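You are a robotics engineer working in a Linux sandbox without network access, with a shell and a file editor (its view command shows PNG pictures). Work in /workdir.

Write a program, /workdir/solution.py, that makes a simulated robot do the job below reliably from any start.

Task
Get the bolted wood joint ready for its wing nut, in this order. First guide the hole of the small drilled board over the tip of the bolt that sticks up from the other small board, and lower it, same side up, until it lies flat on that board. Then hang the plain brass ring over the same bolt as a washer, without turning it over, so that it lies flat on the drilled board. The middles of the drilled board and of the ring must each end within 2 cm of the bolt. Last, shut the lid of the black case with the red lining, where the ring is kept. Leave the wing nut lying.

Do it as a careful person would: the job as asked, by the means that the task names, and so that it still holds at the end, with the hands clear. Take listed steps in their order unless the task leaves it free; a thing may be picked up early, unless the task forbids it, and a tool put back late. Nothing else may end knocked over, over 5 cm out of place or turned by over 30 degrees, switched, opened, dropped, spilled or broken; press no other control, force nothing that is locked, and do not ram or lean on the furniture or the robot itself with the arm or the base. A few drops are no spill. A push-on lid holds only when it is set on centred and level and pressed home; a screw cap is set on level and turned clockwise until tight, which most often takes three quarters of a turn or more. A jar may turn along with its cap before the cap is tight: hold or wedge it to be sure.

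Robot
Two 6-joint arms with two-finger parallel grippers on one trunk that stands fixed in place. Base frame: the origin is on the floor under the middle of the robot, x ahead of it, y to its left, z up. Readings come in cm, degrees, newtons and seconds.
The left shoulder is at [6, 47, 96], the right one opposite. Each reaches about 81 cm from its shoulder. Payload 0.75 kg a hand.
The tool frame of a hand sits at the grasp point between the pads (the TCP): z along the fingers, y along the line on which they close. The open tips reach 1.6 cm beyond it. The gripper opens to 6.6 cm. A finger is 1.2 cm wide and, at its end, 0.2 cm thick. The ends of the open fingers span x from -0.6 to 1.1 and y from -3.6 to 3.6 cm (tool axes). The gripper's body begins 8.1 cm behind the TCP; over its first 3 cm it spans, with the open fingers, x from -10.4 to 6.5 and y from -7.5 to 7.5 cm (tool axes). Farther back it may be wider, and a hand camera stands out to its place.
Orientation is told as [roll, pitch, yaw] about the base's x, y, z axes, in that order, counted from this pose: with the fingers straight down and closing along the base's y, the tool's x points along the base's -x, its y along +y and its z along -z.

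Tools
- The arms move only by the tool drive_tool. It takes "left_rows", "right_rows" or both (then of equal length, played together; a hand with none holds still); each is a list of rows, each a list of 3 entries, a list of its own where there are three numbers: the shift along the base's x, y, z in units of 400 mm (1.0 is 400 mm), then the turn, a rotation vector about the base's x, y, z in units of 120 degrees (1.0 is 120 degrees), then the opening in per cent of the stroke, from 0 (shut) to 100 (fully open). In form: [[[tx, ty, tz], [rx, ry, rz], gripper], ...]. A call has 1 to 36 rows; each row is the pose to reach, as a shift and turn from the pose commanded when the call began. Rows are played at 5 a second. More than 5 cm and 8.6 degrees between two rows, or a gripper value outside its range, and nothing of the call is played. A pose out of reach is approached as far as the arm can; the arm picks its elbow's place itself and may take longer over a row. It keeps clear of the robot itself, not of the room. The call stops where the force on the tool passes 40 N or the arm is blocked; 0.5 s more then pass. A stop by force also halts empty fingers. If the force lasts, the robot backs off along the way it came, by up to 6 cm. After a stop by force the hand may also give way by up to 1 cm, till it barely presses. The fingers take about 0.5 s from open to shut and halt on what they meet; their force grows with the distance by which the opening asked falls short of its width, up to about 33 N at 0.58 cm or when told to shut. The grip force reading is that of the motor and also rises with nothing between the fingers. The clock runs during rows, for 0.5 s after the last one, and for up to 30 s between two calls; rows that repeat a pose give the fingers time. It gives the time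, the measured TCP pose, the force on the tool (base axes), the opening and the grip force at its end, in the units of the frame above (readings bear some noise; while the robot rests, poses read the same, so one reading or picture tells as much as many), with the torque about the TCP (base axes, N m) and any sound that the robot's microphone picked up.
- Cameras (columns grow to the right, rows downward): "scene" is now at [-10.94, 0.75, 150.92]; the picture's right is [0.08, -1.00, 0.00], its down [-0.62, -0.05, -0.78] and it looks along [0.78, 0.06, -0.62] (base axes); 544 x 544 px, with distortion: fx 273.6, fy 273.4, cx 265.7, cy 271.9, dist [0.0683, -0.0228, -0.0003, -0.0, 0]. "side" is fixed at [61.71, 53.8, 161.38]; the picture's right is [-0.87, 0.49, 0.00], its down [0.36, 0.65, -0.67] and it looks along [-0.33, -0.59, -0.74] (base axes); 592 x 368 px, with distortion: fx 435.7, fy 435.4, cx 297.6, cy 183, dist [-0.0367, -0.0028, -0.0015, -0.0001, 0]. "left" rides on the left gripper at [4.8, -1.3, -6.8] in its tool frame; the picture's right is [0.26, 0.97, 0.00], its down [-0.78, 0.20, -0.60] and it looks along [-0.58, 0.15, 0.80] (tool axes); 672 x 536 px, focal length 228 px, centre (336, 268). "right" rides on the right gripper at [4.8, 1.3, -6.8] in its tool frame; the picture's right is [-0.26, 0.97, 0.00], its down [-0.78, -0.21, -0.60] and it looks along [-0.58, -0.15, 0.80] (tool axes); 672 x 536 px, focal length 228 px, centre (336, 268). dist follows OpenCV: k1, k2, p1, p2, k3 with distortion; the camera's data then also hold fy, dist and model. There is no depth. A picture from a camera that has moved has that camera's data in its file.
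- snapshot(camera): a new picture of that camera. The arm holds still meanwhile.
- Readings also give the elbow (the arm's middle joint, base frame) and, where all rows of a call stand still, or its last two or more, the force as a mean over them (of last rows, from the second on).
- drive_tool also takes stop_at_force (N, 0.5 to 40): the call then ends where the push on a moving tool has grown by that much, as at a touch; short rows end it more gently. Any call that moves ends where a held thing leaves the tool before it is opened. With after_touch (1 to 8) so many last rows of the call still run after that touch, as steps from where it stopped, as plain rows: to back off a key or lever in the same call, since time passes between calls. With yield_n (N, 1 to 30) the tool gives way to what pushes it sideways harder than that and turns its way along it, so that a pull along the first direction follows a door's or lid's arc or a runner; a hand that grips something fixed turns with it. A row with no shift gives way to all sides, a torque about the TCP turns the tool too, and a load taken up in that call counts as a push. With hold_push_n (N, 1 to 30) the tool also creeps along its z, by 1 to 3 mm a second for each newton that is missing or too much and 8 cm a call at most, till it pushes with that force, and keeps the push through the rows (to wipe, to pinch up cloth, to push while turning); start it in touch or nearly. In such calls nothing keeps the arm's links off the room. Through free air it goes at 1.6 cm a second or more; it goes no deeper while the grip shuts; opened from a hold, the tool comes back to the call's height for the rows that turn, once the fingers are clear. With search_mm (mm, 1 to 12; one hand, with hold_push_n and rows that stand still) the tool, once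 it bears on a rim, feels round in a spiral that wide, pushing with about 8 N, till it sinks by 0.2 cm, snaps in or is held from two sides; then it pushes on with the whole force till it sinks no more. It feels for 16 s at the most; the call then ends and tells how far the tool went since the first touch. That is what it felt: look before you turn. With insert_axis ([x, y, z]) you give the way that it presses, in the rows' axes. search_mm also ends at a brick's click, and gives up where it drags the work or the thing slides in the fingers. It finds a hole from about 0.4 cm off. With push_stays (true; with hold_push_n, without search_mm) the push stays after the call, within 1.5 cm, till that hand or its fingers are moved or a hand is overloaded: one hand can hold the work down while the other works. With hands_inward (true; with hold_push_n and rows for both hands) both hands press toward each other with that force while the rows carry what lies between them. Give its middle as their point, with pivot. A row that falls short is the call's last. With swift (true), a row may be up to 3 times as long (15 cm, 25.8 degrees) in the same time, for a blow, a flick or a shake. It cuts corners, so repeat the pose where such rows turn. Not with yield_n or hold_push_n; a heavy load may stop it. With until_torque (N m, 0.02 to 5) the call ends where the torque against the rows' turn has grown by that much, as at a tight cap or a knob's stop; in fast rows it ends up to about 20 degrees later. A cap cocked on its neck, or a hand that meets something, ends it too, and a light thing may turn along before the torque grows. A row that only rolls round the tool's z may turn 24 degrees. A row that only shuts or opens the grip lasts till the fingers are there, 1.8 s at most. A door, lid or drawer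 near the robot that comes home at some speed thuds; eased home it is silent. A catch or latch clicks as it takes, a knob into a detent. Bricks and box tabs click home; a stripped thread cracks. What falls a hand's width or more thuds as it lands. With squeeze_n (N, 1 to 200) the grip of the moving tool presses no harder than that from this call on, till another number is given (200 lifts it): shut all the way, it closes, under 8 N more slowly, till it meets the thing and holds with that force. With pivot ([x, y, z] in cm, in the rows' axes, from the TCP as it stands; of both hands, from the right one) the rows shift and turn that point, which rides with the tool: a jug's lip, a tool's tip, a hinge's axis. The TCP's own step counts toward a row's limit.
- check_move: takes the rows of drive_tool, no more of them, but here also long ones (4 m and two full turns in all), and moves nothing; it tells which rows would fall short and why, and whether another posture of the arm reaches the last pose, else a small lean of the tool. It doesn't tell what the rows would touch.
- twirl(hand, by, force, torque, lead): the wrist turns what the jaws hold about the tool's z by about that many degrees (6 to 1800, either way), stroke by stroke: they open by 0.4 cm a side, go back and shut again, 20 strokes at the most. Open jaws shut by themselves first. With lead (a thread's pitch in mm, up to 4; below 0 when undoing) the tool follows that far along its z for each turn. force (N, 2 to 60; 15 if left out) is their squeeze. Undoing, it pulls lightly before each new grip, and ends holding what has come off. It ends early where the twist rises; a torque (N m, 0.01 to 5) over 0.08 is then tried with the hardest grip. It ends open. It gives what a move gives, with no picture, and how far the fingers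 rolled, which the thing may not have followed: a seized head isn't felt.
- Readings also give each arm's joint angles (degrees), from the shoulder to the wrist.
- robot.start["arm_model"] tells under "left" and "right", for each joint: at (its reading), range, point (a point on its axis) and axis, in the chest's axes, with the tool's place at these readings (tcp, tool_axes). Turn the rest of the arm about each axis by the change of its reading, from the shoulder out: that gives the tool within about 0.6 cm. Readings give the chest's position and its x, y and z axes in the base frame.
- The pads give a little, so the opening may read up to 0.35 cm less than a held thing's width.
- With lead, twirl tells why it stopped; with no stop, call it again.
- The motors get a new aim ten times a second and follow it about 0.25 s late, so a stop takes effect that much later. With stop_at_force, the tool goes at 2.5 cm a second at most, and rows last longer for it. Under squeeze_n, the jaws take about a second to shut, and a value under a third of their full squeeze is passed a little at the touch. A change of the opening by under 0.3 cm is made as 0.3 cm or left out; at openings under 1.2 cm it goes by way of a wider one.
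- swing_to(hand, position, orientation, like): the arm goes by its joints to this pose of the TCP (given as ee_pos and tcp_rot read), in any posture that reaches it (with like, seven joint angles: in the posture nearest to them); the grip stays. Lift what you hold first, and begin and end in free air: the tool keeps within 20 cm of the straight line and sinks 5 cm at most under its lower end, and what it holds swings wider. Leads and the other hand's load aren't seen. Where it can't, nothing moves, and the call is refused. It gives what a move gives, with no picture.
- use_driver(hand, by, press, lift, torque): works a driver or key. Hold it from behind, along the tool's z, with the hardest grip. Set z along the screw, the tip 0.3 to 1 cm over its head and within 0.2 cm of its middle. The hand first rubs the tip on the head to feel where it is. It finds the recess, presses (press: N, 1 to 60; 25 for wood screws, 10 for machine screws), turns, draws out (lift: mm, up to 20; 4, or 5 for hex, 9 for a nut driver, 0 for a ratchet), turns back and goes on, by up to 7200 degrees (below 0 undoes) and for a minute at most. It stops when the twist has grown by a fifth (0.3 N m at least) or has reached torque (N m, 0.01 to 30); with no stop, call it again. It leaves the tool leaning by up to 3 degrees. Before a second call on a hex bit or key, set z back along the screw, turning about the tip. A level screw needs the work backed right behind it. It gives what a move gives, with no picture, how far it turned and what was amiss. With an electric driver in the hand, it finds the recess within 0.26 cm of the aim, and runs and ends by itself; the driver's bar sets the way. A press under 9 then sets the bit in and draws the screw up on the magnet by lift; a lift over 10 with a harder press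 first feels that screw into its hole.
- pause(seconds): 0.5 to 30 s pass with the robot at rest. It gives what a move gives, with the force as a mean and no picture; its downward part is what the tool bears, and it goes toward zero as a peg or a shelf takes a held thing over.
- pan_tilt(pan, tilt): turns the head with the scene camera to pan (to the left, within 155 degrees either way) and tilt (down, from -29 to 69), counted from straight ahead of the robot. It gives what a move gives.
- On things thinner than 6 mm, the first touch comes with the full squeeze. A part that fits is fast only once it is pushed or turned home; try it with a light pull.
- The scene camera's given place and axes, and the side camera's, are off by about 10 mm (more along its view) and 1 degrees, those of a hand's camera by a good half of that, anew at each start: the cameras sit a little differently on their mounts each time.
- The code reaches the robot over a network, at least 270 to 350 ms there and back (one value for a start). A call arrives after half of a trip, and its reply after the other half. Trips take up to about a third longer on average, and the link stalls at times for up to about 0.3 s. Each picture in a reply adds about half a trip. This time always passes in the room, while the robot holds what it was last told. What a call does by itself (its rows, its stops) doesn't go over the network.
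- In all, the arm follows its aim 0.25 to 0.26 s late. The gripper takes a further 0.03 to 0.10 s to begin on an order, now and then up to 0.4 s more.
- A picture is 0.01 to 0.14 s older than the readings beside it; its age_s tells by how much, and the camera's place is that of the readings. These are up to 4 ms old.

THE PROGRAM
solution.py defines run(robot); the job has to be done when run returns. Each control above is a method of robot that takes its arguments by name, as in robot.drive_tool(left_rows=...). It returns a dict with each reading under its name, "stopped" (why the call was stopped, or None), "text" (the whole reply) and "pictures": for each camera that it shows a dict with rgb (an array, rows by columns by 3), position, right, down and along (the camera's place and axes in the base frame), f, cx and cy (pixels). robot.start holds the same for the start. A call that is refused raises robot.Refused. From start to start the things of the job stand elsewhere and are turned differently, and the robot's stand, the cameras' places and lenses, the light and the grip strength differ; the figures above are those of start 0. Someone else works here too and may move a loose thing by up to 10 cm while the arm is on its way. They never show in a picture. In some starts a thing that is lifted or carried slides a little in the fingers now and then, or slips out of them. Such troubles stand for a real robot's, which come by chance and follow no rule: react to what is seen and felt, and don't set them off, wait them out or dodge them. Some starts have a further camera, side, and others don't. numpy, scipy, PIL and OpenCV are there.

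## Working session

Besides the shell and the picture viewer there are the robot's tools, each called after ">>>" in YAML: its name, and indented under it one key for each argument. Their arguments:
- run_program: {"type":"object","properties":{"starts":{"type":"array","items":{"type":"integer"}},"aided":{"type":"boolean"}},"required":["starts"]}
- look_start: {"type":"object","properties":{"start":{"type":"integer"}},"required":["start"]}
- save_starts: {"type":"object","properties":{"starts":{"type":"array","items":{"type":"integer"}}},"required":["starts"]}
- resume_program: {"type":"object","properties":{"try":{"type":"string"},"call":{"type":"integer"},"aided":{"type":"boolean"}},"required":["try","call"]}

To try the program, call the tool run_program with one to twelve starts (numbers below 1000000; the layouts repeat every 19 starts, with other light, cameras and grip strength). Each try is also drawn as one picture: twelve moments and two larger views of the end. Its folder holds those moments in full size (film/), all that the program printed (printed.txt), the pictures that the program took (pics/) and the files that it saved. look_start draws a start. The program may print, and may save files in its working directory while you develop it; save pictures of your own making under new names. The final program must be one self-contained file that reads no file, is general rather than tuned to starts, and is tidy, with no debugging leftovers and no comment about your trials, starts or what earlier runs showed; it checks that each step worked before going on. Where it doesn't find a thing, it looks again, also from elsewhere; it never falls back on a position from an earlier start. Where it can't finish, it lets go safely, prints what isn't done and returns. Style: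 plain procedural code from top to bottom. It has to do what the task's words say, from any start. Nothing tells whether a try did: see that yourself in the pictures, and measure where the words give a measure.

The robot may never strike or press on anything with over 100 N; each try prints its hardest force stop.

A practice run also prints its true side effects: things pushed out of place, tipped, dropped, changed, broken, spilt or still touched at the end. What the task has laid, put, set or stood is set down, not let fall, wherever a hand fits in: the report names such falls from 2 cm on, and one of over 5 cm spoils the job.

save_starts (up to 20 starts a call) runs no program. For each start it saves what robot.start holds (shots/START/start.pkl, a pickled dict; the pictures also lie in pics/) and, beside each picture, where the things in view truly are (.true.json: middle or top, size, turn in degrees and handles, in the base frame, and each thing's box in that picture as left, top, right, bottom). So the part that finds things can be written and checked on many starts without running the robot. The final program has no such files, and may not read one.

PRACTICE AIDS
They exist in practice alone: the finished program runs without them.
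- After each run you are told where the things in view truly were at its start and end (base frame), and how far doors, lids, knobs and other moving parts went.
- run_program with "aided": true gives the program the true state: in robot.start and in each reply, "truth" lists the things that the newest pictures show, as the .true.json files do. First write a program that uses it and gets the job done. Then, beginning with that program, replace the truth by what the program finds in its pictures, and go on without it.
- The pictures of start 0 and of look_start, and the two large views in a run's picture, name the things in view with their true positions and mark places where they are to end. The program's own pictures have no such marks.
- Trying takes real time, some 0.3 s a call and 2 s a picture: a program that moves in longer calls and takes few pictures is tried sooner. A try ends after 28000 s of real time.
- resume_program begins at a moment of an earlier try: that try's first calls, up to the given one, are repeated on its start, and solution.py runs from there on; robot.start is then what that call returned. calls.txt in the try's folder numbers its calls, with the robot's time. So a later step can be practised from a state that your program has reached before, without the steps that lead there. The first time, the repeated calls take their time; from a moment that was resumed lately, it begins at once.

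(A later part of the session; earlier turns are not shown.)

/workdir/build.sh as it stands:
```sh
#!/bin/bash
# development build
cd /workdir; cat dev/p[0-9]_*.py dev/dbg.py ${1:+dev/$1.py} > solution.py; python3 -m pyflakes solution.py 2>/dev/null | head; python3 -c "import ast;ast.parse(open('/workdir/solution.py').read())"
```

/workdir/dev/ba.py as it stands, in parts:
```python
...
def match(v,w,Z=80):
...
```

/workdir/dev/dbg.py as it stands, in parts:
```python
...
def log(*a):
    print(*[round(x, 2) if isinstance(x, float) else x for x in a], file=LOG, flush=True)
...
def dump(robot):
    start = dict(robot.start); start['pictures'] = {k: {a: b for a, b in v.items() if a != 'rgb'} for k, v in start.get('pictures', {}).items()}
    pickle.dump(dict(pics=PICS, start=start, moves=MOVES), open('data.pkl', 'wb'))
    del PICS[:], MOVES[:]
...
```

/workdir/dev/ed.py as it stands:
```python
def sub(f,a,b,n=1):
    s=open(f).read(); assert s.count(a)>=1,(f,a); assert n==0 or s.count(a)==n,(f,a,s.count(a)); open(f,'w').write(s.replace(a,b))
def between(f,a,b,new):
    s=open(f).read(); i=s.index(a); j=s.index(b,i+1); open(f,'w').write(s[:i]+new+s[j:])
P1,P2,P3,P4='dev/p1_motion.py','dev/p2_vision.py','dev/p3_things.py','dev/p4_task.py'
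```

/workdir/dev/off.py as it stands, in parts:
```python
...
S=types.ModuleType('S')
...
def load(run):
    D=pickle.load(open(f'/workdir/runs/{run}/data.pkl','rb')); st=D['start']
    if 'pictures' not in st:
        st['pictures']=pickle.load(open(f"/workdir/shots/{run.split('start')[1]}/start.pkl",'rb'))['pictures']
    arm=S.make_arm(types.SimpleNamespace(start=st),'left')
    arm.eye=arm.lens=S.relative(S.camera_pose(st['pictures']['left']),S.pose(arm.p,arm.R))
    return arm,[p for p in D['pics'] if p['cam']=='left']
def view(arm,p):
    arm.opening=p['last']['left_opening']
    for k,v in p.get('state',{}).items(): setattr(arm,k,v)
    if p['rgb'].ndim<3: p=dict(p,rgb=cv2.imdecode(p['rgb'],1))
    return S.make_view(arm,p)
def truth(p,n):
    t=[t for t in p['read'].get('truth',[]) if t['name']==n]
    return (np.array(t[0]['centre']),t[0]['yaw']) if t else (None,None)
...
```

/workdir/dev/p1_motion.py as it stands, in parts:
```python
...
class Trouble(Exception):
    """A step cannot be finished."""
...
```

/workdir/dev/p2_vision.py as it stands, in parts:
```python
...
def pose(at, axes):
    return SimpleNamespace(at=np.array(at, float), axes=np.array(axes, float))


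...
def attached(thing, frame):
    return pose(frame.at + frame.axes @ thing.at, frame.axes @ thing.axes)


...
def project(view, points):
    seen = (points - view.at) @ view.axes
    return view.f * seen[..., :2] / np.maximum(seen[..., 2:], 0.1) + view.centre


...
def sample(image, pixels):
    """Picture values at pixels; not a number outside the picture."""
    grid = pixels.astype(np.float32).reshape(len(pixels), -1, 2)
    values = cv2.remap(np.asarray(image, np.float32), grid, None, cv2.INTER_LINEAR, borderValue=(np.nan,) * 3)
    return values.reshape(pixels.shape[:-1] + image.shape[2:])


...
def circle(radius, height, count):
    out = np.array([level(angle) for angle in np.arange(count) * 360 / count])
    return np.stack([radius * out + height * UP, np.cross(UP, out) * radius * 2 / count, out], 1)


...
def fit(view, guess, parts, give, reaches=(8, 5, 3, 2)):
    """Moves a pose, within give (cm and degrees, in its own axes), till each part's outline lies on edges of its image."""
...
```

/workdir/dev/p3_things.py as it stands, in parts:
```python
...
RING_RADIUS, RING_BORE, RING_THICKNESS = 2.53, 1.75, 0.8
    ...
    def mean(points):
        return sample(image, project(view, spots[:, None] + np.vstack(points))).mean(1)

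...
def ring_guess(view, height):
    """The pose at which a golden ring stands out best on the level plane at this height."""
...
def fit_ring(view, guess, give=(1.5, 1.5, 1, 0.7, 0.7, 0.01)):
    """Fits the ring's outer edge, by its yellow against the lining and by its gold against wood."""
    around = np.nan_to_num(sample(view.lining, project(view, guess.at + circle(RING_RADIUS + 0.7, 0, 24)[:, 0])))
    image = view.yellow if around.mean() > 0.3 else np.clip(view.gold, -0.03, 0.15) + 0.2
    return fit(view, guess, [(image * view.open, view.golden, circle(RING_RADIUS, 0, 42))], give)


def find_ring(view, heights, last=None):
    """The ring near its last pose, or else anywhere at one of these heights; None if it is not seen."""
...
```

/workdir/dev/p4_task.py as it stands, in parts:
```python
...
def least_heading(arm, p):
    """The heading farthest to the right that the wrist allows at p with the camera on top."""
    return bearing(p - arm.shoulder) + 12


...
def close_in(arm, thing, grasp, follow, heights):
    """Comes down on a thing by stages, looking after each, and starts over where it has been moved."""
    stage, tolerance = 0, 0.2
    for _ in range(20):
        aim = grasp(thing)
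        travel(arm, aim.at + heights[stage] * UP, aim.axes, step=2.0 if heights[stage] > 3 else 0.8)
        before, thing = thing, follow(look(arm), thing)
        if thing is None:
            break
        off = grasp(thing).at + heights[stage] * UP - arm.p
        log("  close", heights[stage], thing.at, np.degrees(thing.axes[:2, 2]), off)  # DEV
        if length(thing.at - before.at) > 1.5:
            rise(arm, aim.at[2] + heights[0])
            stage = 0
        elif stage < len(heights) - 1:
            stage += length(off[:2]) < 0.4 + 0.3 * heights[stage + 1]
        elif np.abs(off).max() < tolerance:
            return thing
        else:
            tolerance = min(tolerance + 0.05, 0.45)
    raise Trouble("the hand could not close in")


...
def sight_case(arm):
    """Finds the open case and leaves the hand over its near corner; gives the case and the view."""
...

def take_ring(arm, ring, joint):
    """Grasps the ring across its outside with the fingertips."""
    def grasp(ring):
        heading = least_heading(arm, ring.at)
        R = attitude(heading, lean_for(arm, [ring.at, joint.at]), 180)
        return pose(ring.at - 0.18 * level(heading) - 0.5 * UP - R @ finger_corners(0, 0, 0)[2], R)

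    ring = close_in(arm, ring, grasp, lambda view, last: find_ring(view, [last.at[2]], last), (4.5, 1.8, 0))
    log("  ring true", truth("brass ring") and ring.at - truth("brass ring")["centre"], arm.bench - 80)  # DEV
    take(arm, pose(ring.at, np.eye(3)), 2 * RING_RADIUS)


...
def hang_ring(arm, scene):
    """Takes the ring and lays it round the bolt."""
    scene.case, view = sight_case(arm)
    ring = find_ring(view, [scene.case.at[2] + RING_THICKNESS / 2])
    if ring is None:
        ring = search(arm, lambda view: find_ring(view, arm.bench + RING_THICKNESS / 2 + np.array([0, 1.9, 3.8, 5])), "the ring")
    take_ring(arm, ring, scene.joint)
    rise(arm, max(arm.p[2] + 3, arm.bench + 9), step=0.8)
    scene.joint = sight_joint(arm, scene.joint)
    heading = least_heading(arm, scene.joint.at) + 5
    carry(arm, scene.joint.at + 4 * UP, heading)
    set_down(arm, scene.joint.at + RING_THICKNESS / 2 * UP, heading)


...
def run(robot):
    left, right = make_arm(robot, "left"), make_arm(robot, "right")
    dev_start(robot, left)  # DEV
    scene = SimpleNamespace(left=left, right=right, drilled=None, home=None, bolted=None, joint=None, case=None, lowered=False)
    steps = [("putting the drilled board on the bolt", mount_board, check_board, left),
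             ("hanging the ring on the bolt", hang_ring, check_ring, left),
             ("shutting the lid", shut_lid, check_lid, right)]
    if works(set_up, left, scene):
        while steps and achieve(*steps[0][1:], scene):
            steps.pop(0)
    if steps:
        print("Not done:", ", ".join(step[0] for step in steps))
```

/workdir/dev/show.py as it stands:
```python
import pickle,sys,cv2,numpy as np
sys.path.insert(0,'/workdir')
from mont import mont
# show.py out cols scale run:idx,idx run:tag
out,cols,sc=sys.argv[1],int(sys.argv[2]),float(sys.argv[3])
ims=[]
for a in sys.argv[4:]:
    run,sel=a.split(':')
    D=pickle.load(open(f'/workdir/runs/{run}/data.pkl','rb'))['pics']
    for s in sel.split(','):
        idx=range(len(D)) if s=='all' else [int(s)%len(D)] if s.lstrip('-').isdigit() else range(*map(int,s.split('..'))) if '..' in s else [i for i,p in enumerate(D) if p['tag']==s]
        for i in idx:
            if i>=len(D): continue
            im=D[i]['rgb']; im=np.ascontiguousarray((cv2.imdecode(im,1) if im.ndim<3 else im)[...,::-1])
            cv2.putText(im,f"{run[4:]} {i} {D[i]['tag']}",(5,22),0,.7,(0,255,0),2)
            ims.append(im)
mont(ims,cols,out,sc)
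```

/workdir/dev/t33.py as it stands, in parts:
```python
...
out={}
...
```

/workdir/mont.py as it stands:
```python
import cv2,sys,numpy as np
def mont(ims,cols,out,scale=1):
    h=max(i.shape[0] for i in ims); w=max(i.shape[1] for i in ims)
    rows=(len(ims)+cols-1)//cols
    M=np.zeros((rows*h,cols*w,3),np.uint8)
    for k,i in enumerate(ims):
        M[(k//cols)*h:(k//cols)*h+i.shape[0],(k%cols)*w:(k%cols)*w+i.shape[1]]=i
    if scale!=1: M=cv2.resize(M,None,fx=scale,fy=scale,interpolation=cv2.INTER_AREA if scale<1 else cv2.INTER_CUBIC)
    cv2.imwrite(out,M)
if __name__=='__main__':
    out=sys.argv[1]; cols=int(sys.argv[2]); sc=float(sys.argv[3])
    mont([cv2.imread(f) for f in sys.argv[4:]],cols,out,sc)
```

View /workdir/v/a.png

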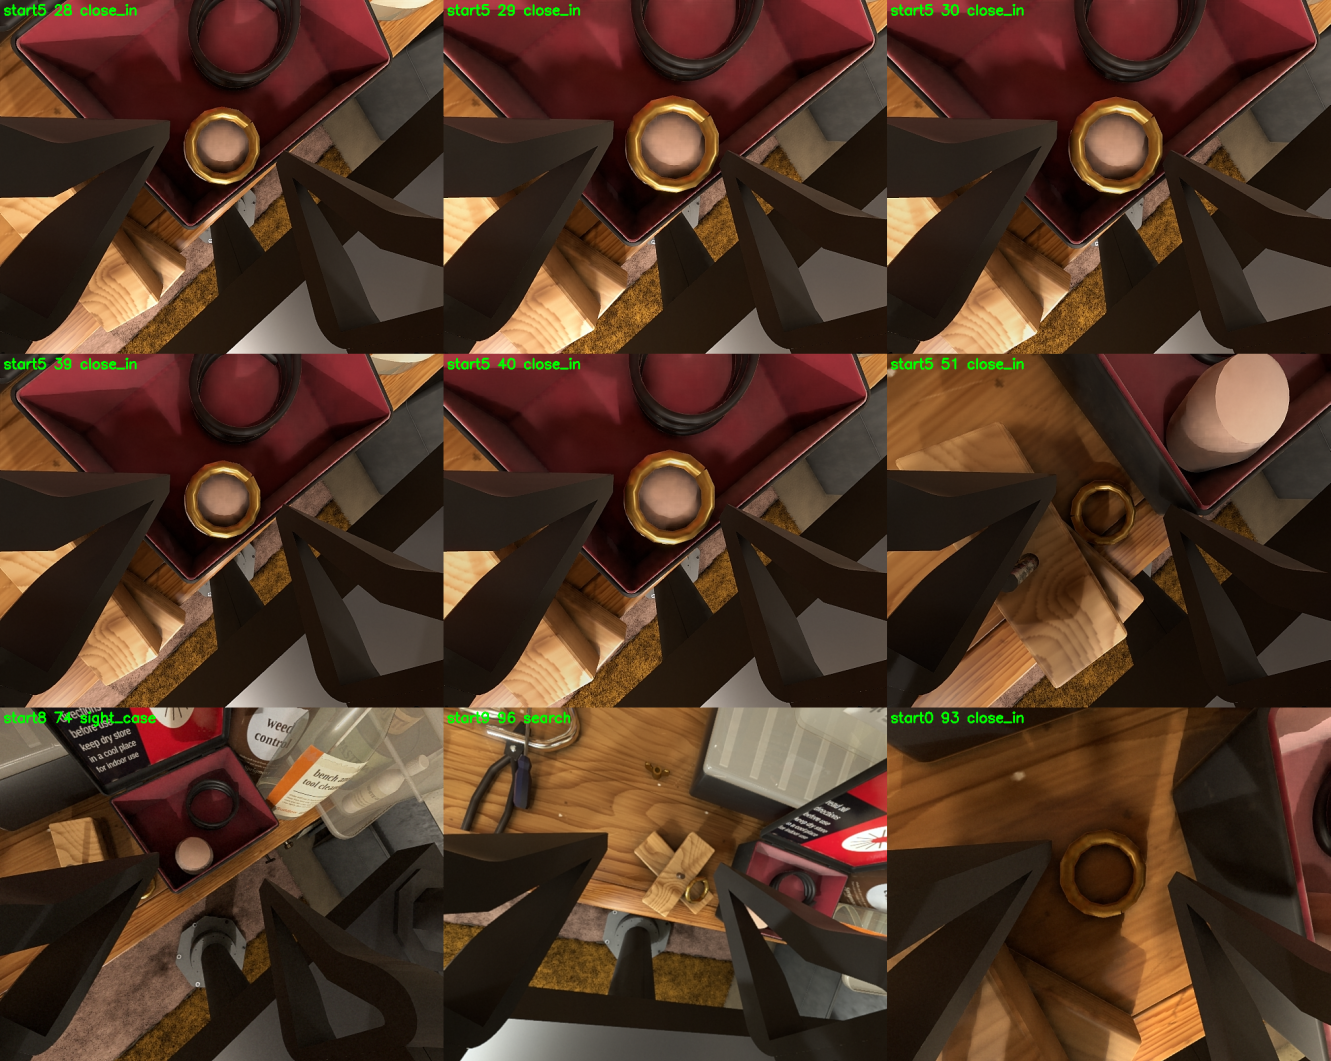

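```bash
cd /workdir && ls dev/t3*.py && sed -n 1,30p dev/t33.py; python3 - <<'E'
import glob,re,numpy as np
np.set_printoptions(precision=2,suppress=True,linewidth=200)
for f in sorted(glob.glob('runs/0[12]*/log.txt')):
    if int(f[5:8])<14: continue
    L=open(f).read().split('\n'); pic=None; out=[]
    for l in L:
        m=re.match(r'  \[pic (\d+) (\w+)',l)
        if m: pic=m.groups()
        if l.startswith('    ring [') and pic[1]=='close_in':
            ms=[float(x) for x in re.findall(r'\]\), ([\d.]+),',l)]
            out.append((int(pic[0]),max(ms)))
    if out and min(o[1] for o in out[:4])<0.85: print(f[5:-8],out[:6])
E
```

```text
dev/t3.py
dev/t30.py
dev/t31.py
dev/t32.py
dev/t33.py
dev/t34.py
from off import *
import json
def patch(v,b):
    spots=np.mgrid[-6.5:6.55:0.1,-2.1:2.15:0.1,0:1].T[0]
    grey=np.log(v.rgb.sum(2)+10)*v.open
    return S.sample(grey,S.project(v,b.at+spots@b.axes.T))
out={}
for r in sorted(glob.glob('/workdir/runs/01[5678]_*')):
    run=r.split('/')[-1]
    try: arm,P=load(run)
    except Exception as e: print(run,e); continue
    L=[]
    for i,p in enumerate(P):
        if p['tag']=='take_board':
            v=view(arm,p); b=S.attached(arm.held,v.hand)
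            b=S.fit_board(v,b,14,[1,.1,1,.1,3,.1],hole=True)
            L.append(('held',patch(v,b)))
            for j in (i-1,i-2,i-3):
                v=view(arm,P[j]); c=S.see_drilled(arm,v,b)
                if c is not None: L.append((f'c{i-j}',patch(v,c)))
    out[run]=L
pickle.dump(out,open('/workdir/dev/t33.pkl','wb'))
ims=[]
for run,L in out.items():
    for n,p in L[:1]+[x for x in L[1:] if x[0]=='held']:
        im=np.nan_to_num(np.clip(128+300*(p-np.nanmedian(p)),0,255)).astype(np.uint8)
        im=cv2.cvtColor(cv2.resize(im,None,fx=1.6,fy=1.6),cv2.COLOR_GRAY2BGR); cv2.putText(im,run[-2:],(2,12),0,.45,(0,255,0)); ims.append(im)
mont(ims,6,'/workdir/v/a.png')
014_start12 [(25, 0.83), (26, 0.71), (27, 0.64)]
014_start13 [(17, 0.74), (18, 0.69), (19, 0.67), (26, 0.67), (27, 0.62), (28, 0.5)]
014_start16 [(22, 0.81), (23, 0.76), (24, 0.67)]
014_start19 [(21, 0.83), (22, 0.74), (23, 0.71)]
014_start20 [(24, 0.86), (25, 0.76), (26, 0.71)]
014_start26 [(19, 0.86), (20, 0.71), (21, 0.71)]
014_start27 [(18, 0.88), (19, 0.76), (20, 0.76), (21, 0.69), (22, 0.74), (23, 0.71)]
014_start33 [(17, 0.88), (18, 0.71), (19, 0.69), (20, 0.74), (21, 0.71)]
014_start34 [(29, 0.81), (30, 0.62), (31, 0.64), (38, 0.76), (39, 0.64), (40, 0.67)]
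014_start52 [(27, 0.83), (28, 0.64), (29, 0.74)]
015_start13 [(18, 0.93), (19, 0.98), (20, 0.57), (21, 0.57)]
015_start21 [(16, 1.0), (17, 0.88), (18, 0.71)]
015_start23 [(34, 0.95), (35, 0.83), (36, 0.93)]
015_start24 [(17, 0.9), (18, 0.76), (19, 0.79), (20, 0.76), (21, 0.86), (22, 0.81)]
015_start30 [(29, 1.0), (30, 1.0), (31, 0.79), (32, 1.0)]
018_start42 [(34, 1.0), (35, 0.79), (36, 0.74)]
018_start54 [(21, 0.81), (22, 0.67), (23, 0.88), (24, 0.88)]
018_start55 [(19, 1.0), (20, 0.98), (21, 0.76)]
029_start0 [(26, 0.76), (27, 0.76), (28, 0.76), (29, 0.69), (39, 0.64), (40, 0.62)]
029_start2 [(17, 1.0), (18, 0.93), (19, 1.0), (30, 0.69), (41, 0.64)]
029_start5 [(27, 1.0), (28, 0.98), (29, 0.62), (30, 0.5), (38, 1.0), (39, 0.98)]
029_start8 [(19, 0.98), (20, 0.98), (21, 0.95), (31, 0.76), (32, 0.76), (42, 0.79)]
029_start9 [(18, 1.0), (19, 1.0), (20, 1.0), (37, 0.43), (47, 0.43), (64, 0.5)]
```

```bash
cd /workdir && cat dev/off.py; python3 dev/show.py v/a.png 3 0.66 029_start0:26,28,29 018_start42:35 018_start54:22 015_start13:20; grep -n "ring true" runs/029_*/log.txt runs/018_*/log.txt runs/016_*/log.txt| cut -c6-90
```

```text
"""offline helpers"""
import pickle,sys,glob,cv2,numpy as np,types
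sys.path[:0]=['/workdir','/workdir/dev']
from mont import mont
np.set_printoptions(precision=2,suppress=True,linewidth=220)
S=types.ModuleType('S')
exec(compile(''.join(open(f).read() for f in sorted(glob.glob('/workdir/dev/p[0-9]_*.py'))),'sol','exec'),S.__dict__)
S.log=lambda *a:None
def load(run):
    D=pickle.load(open(f'/workdir/runs/{run}/data.pkl','rb')); st=D['start']
    if 'pictures' not in st:
        st['pictures']=pickle.load(open(f"/workdir/shots/{run.split('start')[1]}/start.pkl",'rb'))['pictures']
    arm=S.make_arm(types.SimpleNamespace(start=st),'left')
    arm.eye=arm.lens=S.relative(S.camera_pose(st['pictures']['left']),S.pose(arm.p,arm.R))
    return arm,[p for p in D['pics'] if p['cam']=='left']
def view(arm,p):
    arm.opening=p['last']['left_opening']
    for k,v in p.get('state',{}).items(): setattr(arm,k,v)
    if p['rgb'].ndim<3: p=dict(p,rgb=cv2.imdecode(p['rgb'],1))
    return S.make_view(arm,p)
def truth(p,n):
    t=[t for t in p['read'].get('truth',[]) if t['name']==n]
    return (np.array(t[0]['centre']),t[0]['yaw']) if t else (None,None)
def draw(v,things,box=None,k=1,txt='',gamma=1):
    im=(255*(v.rgb[...,::-1]/255)**gamma).astype(np.uint8); x0=y0=0
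    if box is not None:
        x0,y0,w,h=[int(a) for a in box]; im=cv2.warpAffine(im,np.float32([[1,0,-x0],[0,1,-y0]]),(w,h))
    im=cv2.resize(im,None,fx=k,fy=k,interpolation=cv2.INTER_CUBIC)
    for t in things:
        if t is None: continue
        for q,a,f in zip(*t.dbg):
            if np.all(np.abs(q)<5000): cv2.circle(im,tuple((((q-[x0,y0]+.5)*k-.5)*16).round().astype(int)),20,(0,255,0) if a else (0,255,255) if f else (0,0,255),-1,cv2.LINE_AA,4)
    cv2.putText(im,txt,(4,16),0,.5,(255,255,255),1)
    return im
RUNS=[r.split('/')[-1] for r in sorted(glob.glob('/workdir/runs/00[35]_*'))]
029_start0/log.txt:97:  ring true [ 0.33  0.72 -0.33] -0.39
029_start1/log.txt:67:  ring true [-0.67 -0.56 -0.03] -0.1
029_start18/log.txt:68:  ring true [0.57 0.74 0.02] -0.37
029_start2/log.txt:70:  ring true [0.11 0.28 0.2 ] -0.15
029_start3/log.txt:73:  ring true [-0.03  0.15  0.06] -0.12
029_start3/log.txt:160:  ring true [-0.01  0.07 -0.07] -0.12
029_start4/log.txt:70:  ring true [-0.61 -0.78  0.51] 0.08
029_start4/log.txt:103:  ring true [-0.61 -0.8   0.51] 0.08
029_start5/log.txt:113:  ring true [-0.36 -0.09  0.36] -0.32
029_start6/log.txt:60:  ring true [-0.38 -0.2  -0.1 ] -0.3
029_start6/log.txt:94:  ring true [-0.37 -0.15  0.17] -0.3
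029_start8/log.txt:68:  ring true [ 0.18  0.51 -0.07] -0.27
029_start9/log.txt:71:  ring true [0.35 0.57 0.04] -0.32
018_start42/log.txt:121:  ring true [-0.86 -0.89  0.25] 0.01
018_start45/log.txt:74:  ring true [-0.22  0.04  0.34] -0.35
018_start46/log.txt:75:  ring true [ 0.19  0.51 -0.12] -0.29
018_start47/log.txt:58:  ring true [0.44 0.56 0.04] -0.32
018_start48/log.txt:93:  ring true [ 0.16  0.05 -0.31] -0.22
018_start49/log.txt:76:  ring true [-0.38 -0.4  -0.08] -0.11
018_start50/log.txt:63:  ring true [-0.38 -0.44 -0.14] -0.25
018_start51/log.txt:86:  ring true [-0.1   0.04  0.16] -0.27
018_start53/log.txt:68:  ring true [-0.53 -0.62  0.28] 0.02
018_start54/log.txt:76:  ring true [-1.67 -1.29  0.57] -0.33
018_start55/log.txt:80:  ring true [ 0.16  0.54 -0.14] -0.37
018_start56/log.txt:99:  ring true [0.51 0.75 0.03] -0.43
016_start31/log.txt:95:  ring true [-0.34 -0.26 -0.13] -0.27
016_start32/log.txt:77:  ring true [0.07 0.17 0.18] -0.27
016_start34/log.txt:82:  ring true [-0.48 -0.56  0.27] -0.05
016_start35/log.txt:76:  ring true [-1.53 -1.23  0.56] -0.39
016_start36/log.txt:66:  ring true [0.09 0.54 0.07] -0.43
016_start37/log.txt:79:  ring true [0.47 0.8  0.03] -0.37
016_start37/log.txt:114:  ring true [0.41 0.78 0.06] -0.37
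016_start38/log.txt:116:  ring true [ 0.39  0.71 -0.13] -0.34
016_start39/log.txt:68:  ring true [-0.56 -0.65  0.01] -0.06
016_start39/log.txt:101:  ring true [-0.63 -0.69  0.  ] -0.06
016_start39/log.txt:140:  ring true [-0.58 -0.58  0.02] -0.06
016_start39/log.txt:175:  ring true [-0.54 -0.6   0.07] -0.06
016_start40/log.txt:76:  ring true [0.08 0.19 0.25] -0.14
016_start41/log.txt:86:  ring true [0.09 0.16 0.06] -0.1
016_start41/log.txt:143:  ring true [ 0.14  0.01 -0.22] -0.1
016_start41/log.txt:206:  ring true [ 0.04  0.09 -0.23] -0.1
016_start41/log.txt:357:  ring true [ 0.05  0.11 -0.25] -0.1
016_start42/log.txt:86:  ring true [-0.71 -0.79  0.48] 0.07
016_start42/log.txt:130:  ring true [-0.69 -1.04  0.19] 0.07
016_start42/log.txt:208:  ring true [-0.59 -0.93  0.13] 0.07
016_start42/log.txt:268:  ring true [-0.56 -0.9   0.16] 0.07
016_start42/log.txt:315:  ring true [-0.65 -0.95  0.17] 0.07
016_start42/log.txt:366:  ring true [-0.59 -0.92  0.12] 0.07
016_start43/log.txt:70:  ring true [-0.21 -0.15  0.38] -0.27
```

View /workdir/v/a.png

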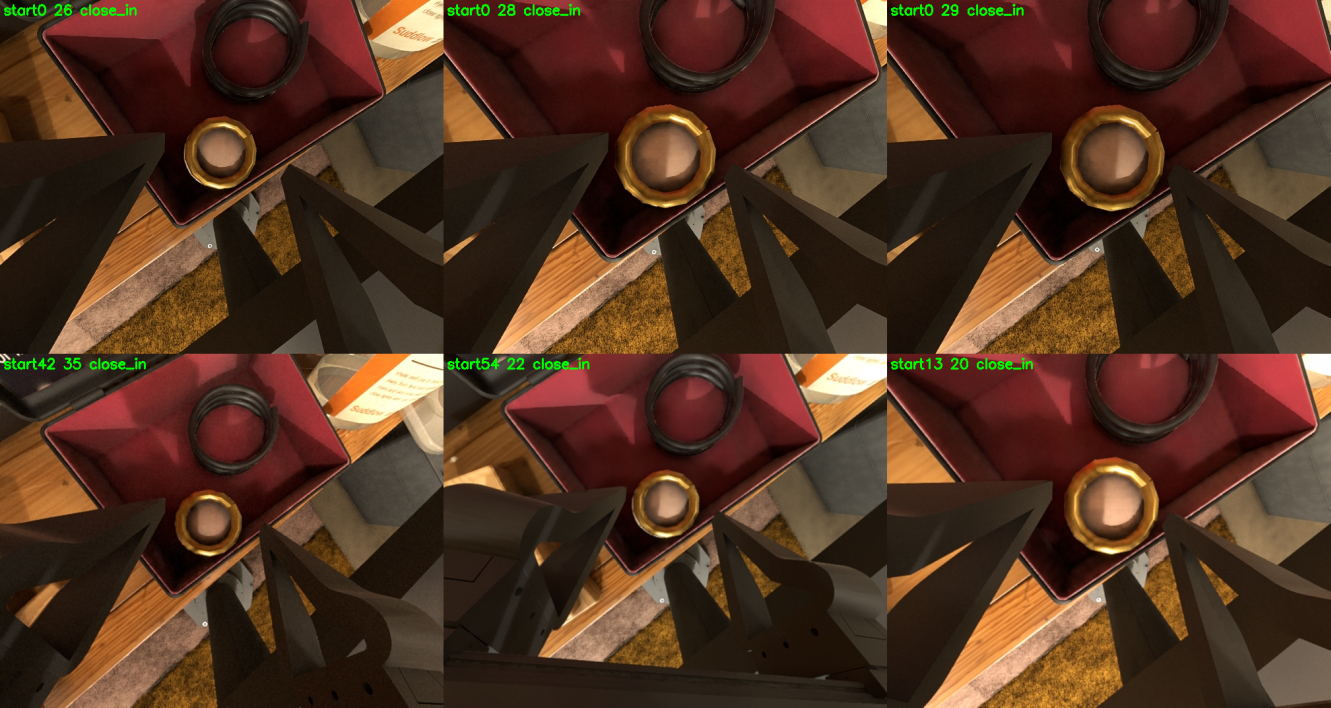

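```bash
cd /workdir/dev && cat > t35.py <<'E'
from off import *
import re
items=[]
for r in sorted(glob.glob('/workdir/runs/01[45678]_*')+glob.glob('/workdir/runs/029_*')):
    run=r.split('/')[-1]
    try: arm,P=load(run)
    except Exception as e: continue
    seen=False;n=0
    for i,p in enumerate(P):
        if p['tag']=='sight_case': seen=True
        if seen and p['tag']=='close_in' and n<4:
            n+=1
            arm.opening=p['last']['left_opening']
            items.append((run,i,p,{k:getattr(arm,k) for k in ('eye','lens','skew','bench')}))
        elif n and p['tag']!='close_in': break
print(len(items))
pickle.dump(items,open('t35.pkl','wb'))
E
python3 t35.py && cat > t36.py <<'E'
from off import *
items=pickle.load(open('t35.pkl','rb'))
V={'yellow':lambda v:v.yellow,'gold':lambda v:np.clip(v.gold,-.03,.15)+.2,'clip25':lambda v:np.minimum(v.yellow,25),'clip35':lambda v:np.minimum(v.yellow,35),'sqrt':lambda v:np.sqrt(v.yellow),'log':lambda v:np.log(v.yellow),
 'ratio':lambda v:np.minimum(v.yellow/(cv2.GaussianBlur(v.rgb[...,0],(0,0),1)+20),0.25)+0.1}
R={k:[] for k in V}; AR=[]; names=[]
for run,i,p,st in items:
    arm=types.SimpleNamespace(**st); v=view(arm,p)
    g=S.ring_guess(v,85.4)
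    g=S.fit(v,g,[(np.log(v.yellow)*v.open,v.golden,S.circle(S.RING_RADIUS,0,42))],(1.5,1.5,1,.7,.7,.01))
    if abs(g.at[2]-85.4)>1.5: continue
    AR.append(np.nan_to_num(S.sample(v.lining,S.project(v,g.at+S.circle(S.RING_RADIUS+.7,0,24)[:,0]))).mean()); names.append((run,i))
    for k,f in V.items():
        r=S.fit(v,S.pose(g.at+[.1,-.1,-.2],np.eye(3)),[(f(v)*v.open,v.golden,S.circle(S.RING_RADIUS,0,42))],(1.5,1.5,1,.7,.7,.01))
        R[k].append((r.match[0],r.at[2]))
AR=np.array(AR); print(len(AR),np.percentile(AR,[0,5,20,50]))
ref=np.median([np.array(R[k])[:,1] for k in V],0)
for k in V:
    a=np.array(R[k]); print(k,'match',np.percentile(a[:,0],[0,2,10,50]),'z',np.percentile(a[:,1]-ref,[0,2,50,98,100]))
for j in np.argsort(AR)[:14]: print(names[j],round(AR[j],2),[round(float(R[k][j][0]),2) for k in V])
for j,n in enumerate(names):
    if n[0] in('029_start5','029_start0'): print(n,round(AR[j],2),[round(float(R[k][j][0]),2) for k in V])
E
python3 t36.py
```

```text
198
198 [0.06 0.21 0.31 0.38]
yellow match [0.86 0.88 0.93 0.98] z [-0.75 -0.5  -0.17 -0.07 -0.06]
gold match [0.53 0.6  0.64 0.79] z [-1.1  -0.91 -0.46 -0.27 -0.21]
clip25 match [0.64 0.78 0.84 0.93] z [0.04 0.06 0.14 0.32 0.52]
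clip35 match [0.79 0.81 0.88 0.95] z [-0.17 -0.08  0.    0.01  0.12]
sqrt match [0.79 0.83 0.93 0.98] z [-0.42 -0.22 -0.03  0.    0.  ]
log match [0.74 0.86 0.9  0.98] z [0.   0.   0.09 0.31 0.57]
ratio match [0.71 0.76 0.81 0.88] z [-0.03  0.03  0.2   0.42  0.52]
('015_start24', 18) 0.06 [0.95, 0.74, 1.0, 1.0, 1.0, 1.0, 0.86]
('015_start24', 19) 0.07 [0.95, 0.79, 1.0, 0.93, 0.95, 0.98, 0.88]
('029_start0', 26) 0.08 [1.0, 0.76, 0.95, 1.0, 1.0, 1.0, 0.9]
('015_start24', 20) 0.12 [0.86, 0.74, 0.95, 0.93, 0.93, 0.98, 0.9]
('015_start30', 32) 0.13 [1.0, 0.81, 0.95, 0.98, 1.0, 1.0, 0.98]
('029_start0', 28) 0.14 [1.0, 0.69, 0.93, 0.93, 1.0, 1.0, 0.9]
('029_start0', 27) 0.15 [0.9, 0.76, 0.93, 0.9, 0.93, 0.93, 0.93]
('029_start0', 25) 0.16 [1.0, 0.76, 0.98, 1.0, 0.93, 0.93, 0.86]
('014_start26', 20) 0.21 [0.98, 0.71, 0.98, 1.0, 0.83, 0.83, 0.79]
('014_start13', 18) 0.21 [0.98, 0.67, 0.95, 0.95, 0.98, 0.98, 0.83]
('015_start13', 21) 0.21 [0.95, 0.62, 0.92, 0.88, 0.97, 0.97, 0.85]
('014_start13', 19) 0.22 [0.93, 0.64, 0.93, 0.95, 1.0, 1.0, 0.88]
('014_start26', 19) 0.23 [0.95, 0.86, 0.95, 0.98, 0.95, 0.93, 0.83]
('014_start26', 21) 0.23 [0.93, 0.76, 0.98, 0.9, 0.93, 0.95, 0.88]
('029_start0', 25) 0.16 [1.0, 0.76, 0.98, 1.0, 0.93, 0.93, 0.86]
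('029_start0', 26) 0.08 [1.0, 0.76, 0.95, 1.0, 1.0, 1.0, 0.9]
('029_start0', 27) 0.15 [0.9, 0.76, 0.93, 0.9, 0.93, 0.93, 0.93]
('029_start0', 28) 0.14 [1.0, 0.69, 0.93, 0.93, 1.0, 1.0, 0.9]
('029_start5', 26) 0.42 [1.0, 0.9, 0.98, 1.0, 0.98, 0.98, 0.88]
('029_start5', 27) 0.39 [0.98, 0.81, 1.0, 1.0, 1.0, 1.0, 0.9]
('029_start5', 28) 0.25 [0.95, 0.64, 0.95, 0.93, 0.98, 1.0, 0.9]
('029_start5', 29) 0.28 [0.95, 0.57, 0.93, 0.93, 0.97, 0.95, 0.9]
```

```bash
cd /workdir/dev && cat > t37.py <<'E'
from off import *
import collections
items=pickle.load(open('t35.pkl','rb'))
def fr(v,g): 
    px=S.project(v,g.at+S.circle(S.RING_RADIUS+.7,0,24)[:,0])
    return np.nan_to_num(S.sample(v.wood,px)).mean()
A=[]
for run,i,p,st in items:
    v=view(types.SimpleNamespace(**st),p); g=S.ring_guess(v,85.4); A.append(fr(v,g))
print('case',np.percentile(A,[0,50,90,98,100]))
del items
B=collections.defaultdict(list)
for r in sorted(glob.glob('/workdir/runs/01[68]_*')+glob.glob('/workdir/runs/029_*')):
    run=r.split('/')[-1]
    arm,P=load(run)
    for i,p in enumerate(P):
        t,_=truth(p,'brass ring')
        if p['tag']=='sight_joint' and p['state']['held'] is not None:
            v=view(arm,p); g=S.attached(arm.held,v.hand); k='held'
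        elif t is not None and p['tag'] in('check_ring','close_in') and (abs(t[2]-84.2)<.1 or abs(t[2]-80.4)<.1):
            v=view(arm,p); g=S.ring_guess(v,t[2]); k=p['tag']
            if np.linalg.norm(g.at-t)>2.5: continue
        else: continue
        m=[S.fit(v,g,[(im*v.open,v.golden,S.circle(S.RING_RADIUS,0,42))],(1.5,1.5,1,.7,.7,.01)).match[0] for im in (v.yellow,np.clip(v.gold,-.03,.15)+.2)]
        B[k].append([fr(v,g)]+m)
for k,a in B.items(): print(k,len(a)); print(np.percentile(a,[0,5,50,95,100],axis=0).T)
E
python3 t37.py
```

```text
case [0.   0.1  0.12 0.14 0.17]
held 72
[[0.45 0.51 0.79 0.91 0.92]
 [0.34 0.38 0.57 0.8  0.85]
 [0.75 0.81 0.91 0.97 1.  ]]
check_ring 62
[[0.75 0.78 0.99 1.   1.  ]
 [0.48 0.55 0.74 0.9  0.93]
 [0.6  0.64 0.82 0.98 1.  ]]
close_in 90
[[0.32 0.46 0.68 1.   1.  ]
 [0.6  0.63 0.77 0.9  0.95]
 [0.45 0.52 0.75 0.95 0.98]]
```

```bash
cd /workdir && python3 - <<'E'
import sys; sys.path.insert(0,'dev')
from ed import *
sub(P3,'''sample(view.lining, project(view, guess.at + circle(RING_RADIUS + 0.7, 0, 24)[:, 0])))
    image = view.yellow if around.mean() > 0.3 else''','''sample(view.wood, project(view, guess.at + circle(RING_RADIUS + 0.7, 0, 24)[:, 0])))
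    image = view.yellow if around.mean() < 0.25 else''')
sub(P4,'''step=2.0 if heights[stage] > 3 else 0.8)
''','''step=2.0 if heights[stage] > 3 else 0.8)
        if arm.p[2] > aim.at[2] + heights[stage] + 0.9:
            raise Trouble("something is in the hand's way")
''')
sub(P4,'''def take_ring(arm, ring, joint):
    """Grasps the ring across its outside with the fingertips."""
    def grasp(ring):
        heading = least_heading(arm, ring.at)
''','''def take_ring(arm, ring, joint, swing):
    """Grasps the ring across its outside with the fingertips, the hand swung this far round it."""
    def grasp(ring):
        heading = least_heading(arm, ring.at) + swing
''')
sub(P4,'''    """Takes the ring and lays it round the bolt."""
    scene.case, view = sight_case(arm)
    ring = find_ring(view, [scene.case.at[2] + RING_THICKNESS / 2])
''','''    """Takes the ring, a fallen one from another side each time, and lays it round the bolt."""
    scene.case, view = sight_case(arm)
    ring, swing = find_ring(view, [scene.case.at[2] + RING_THICKNESS / 2]), 0
''')
sub(P4,'''    take_ring(arm, ring, scene.joint)
''','''        swing, scene.swing = scene.swing, (scene.swing + 25) % 75
    take_ring(arm, ring, scene.joint, swing)
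''')
sub(P4,'''    scene = SimpleNamespace(left=left, right=right, drilled=None, home=None, bolted=None, joint=None, case=None, lowered=False)
''','''    scene = SimpleNamespace(left=left, right=right, drilled=None, home=None, bolted=None, joint=None, case=None,
                            swing=0, lowered=False)
''')
E
sed -i 's/case=None, lowered=False/case=None, swing=0, lowered=False/' dev/exp1[012].py; ./build.sh exp12
```

```text
(no output)
```

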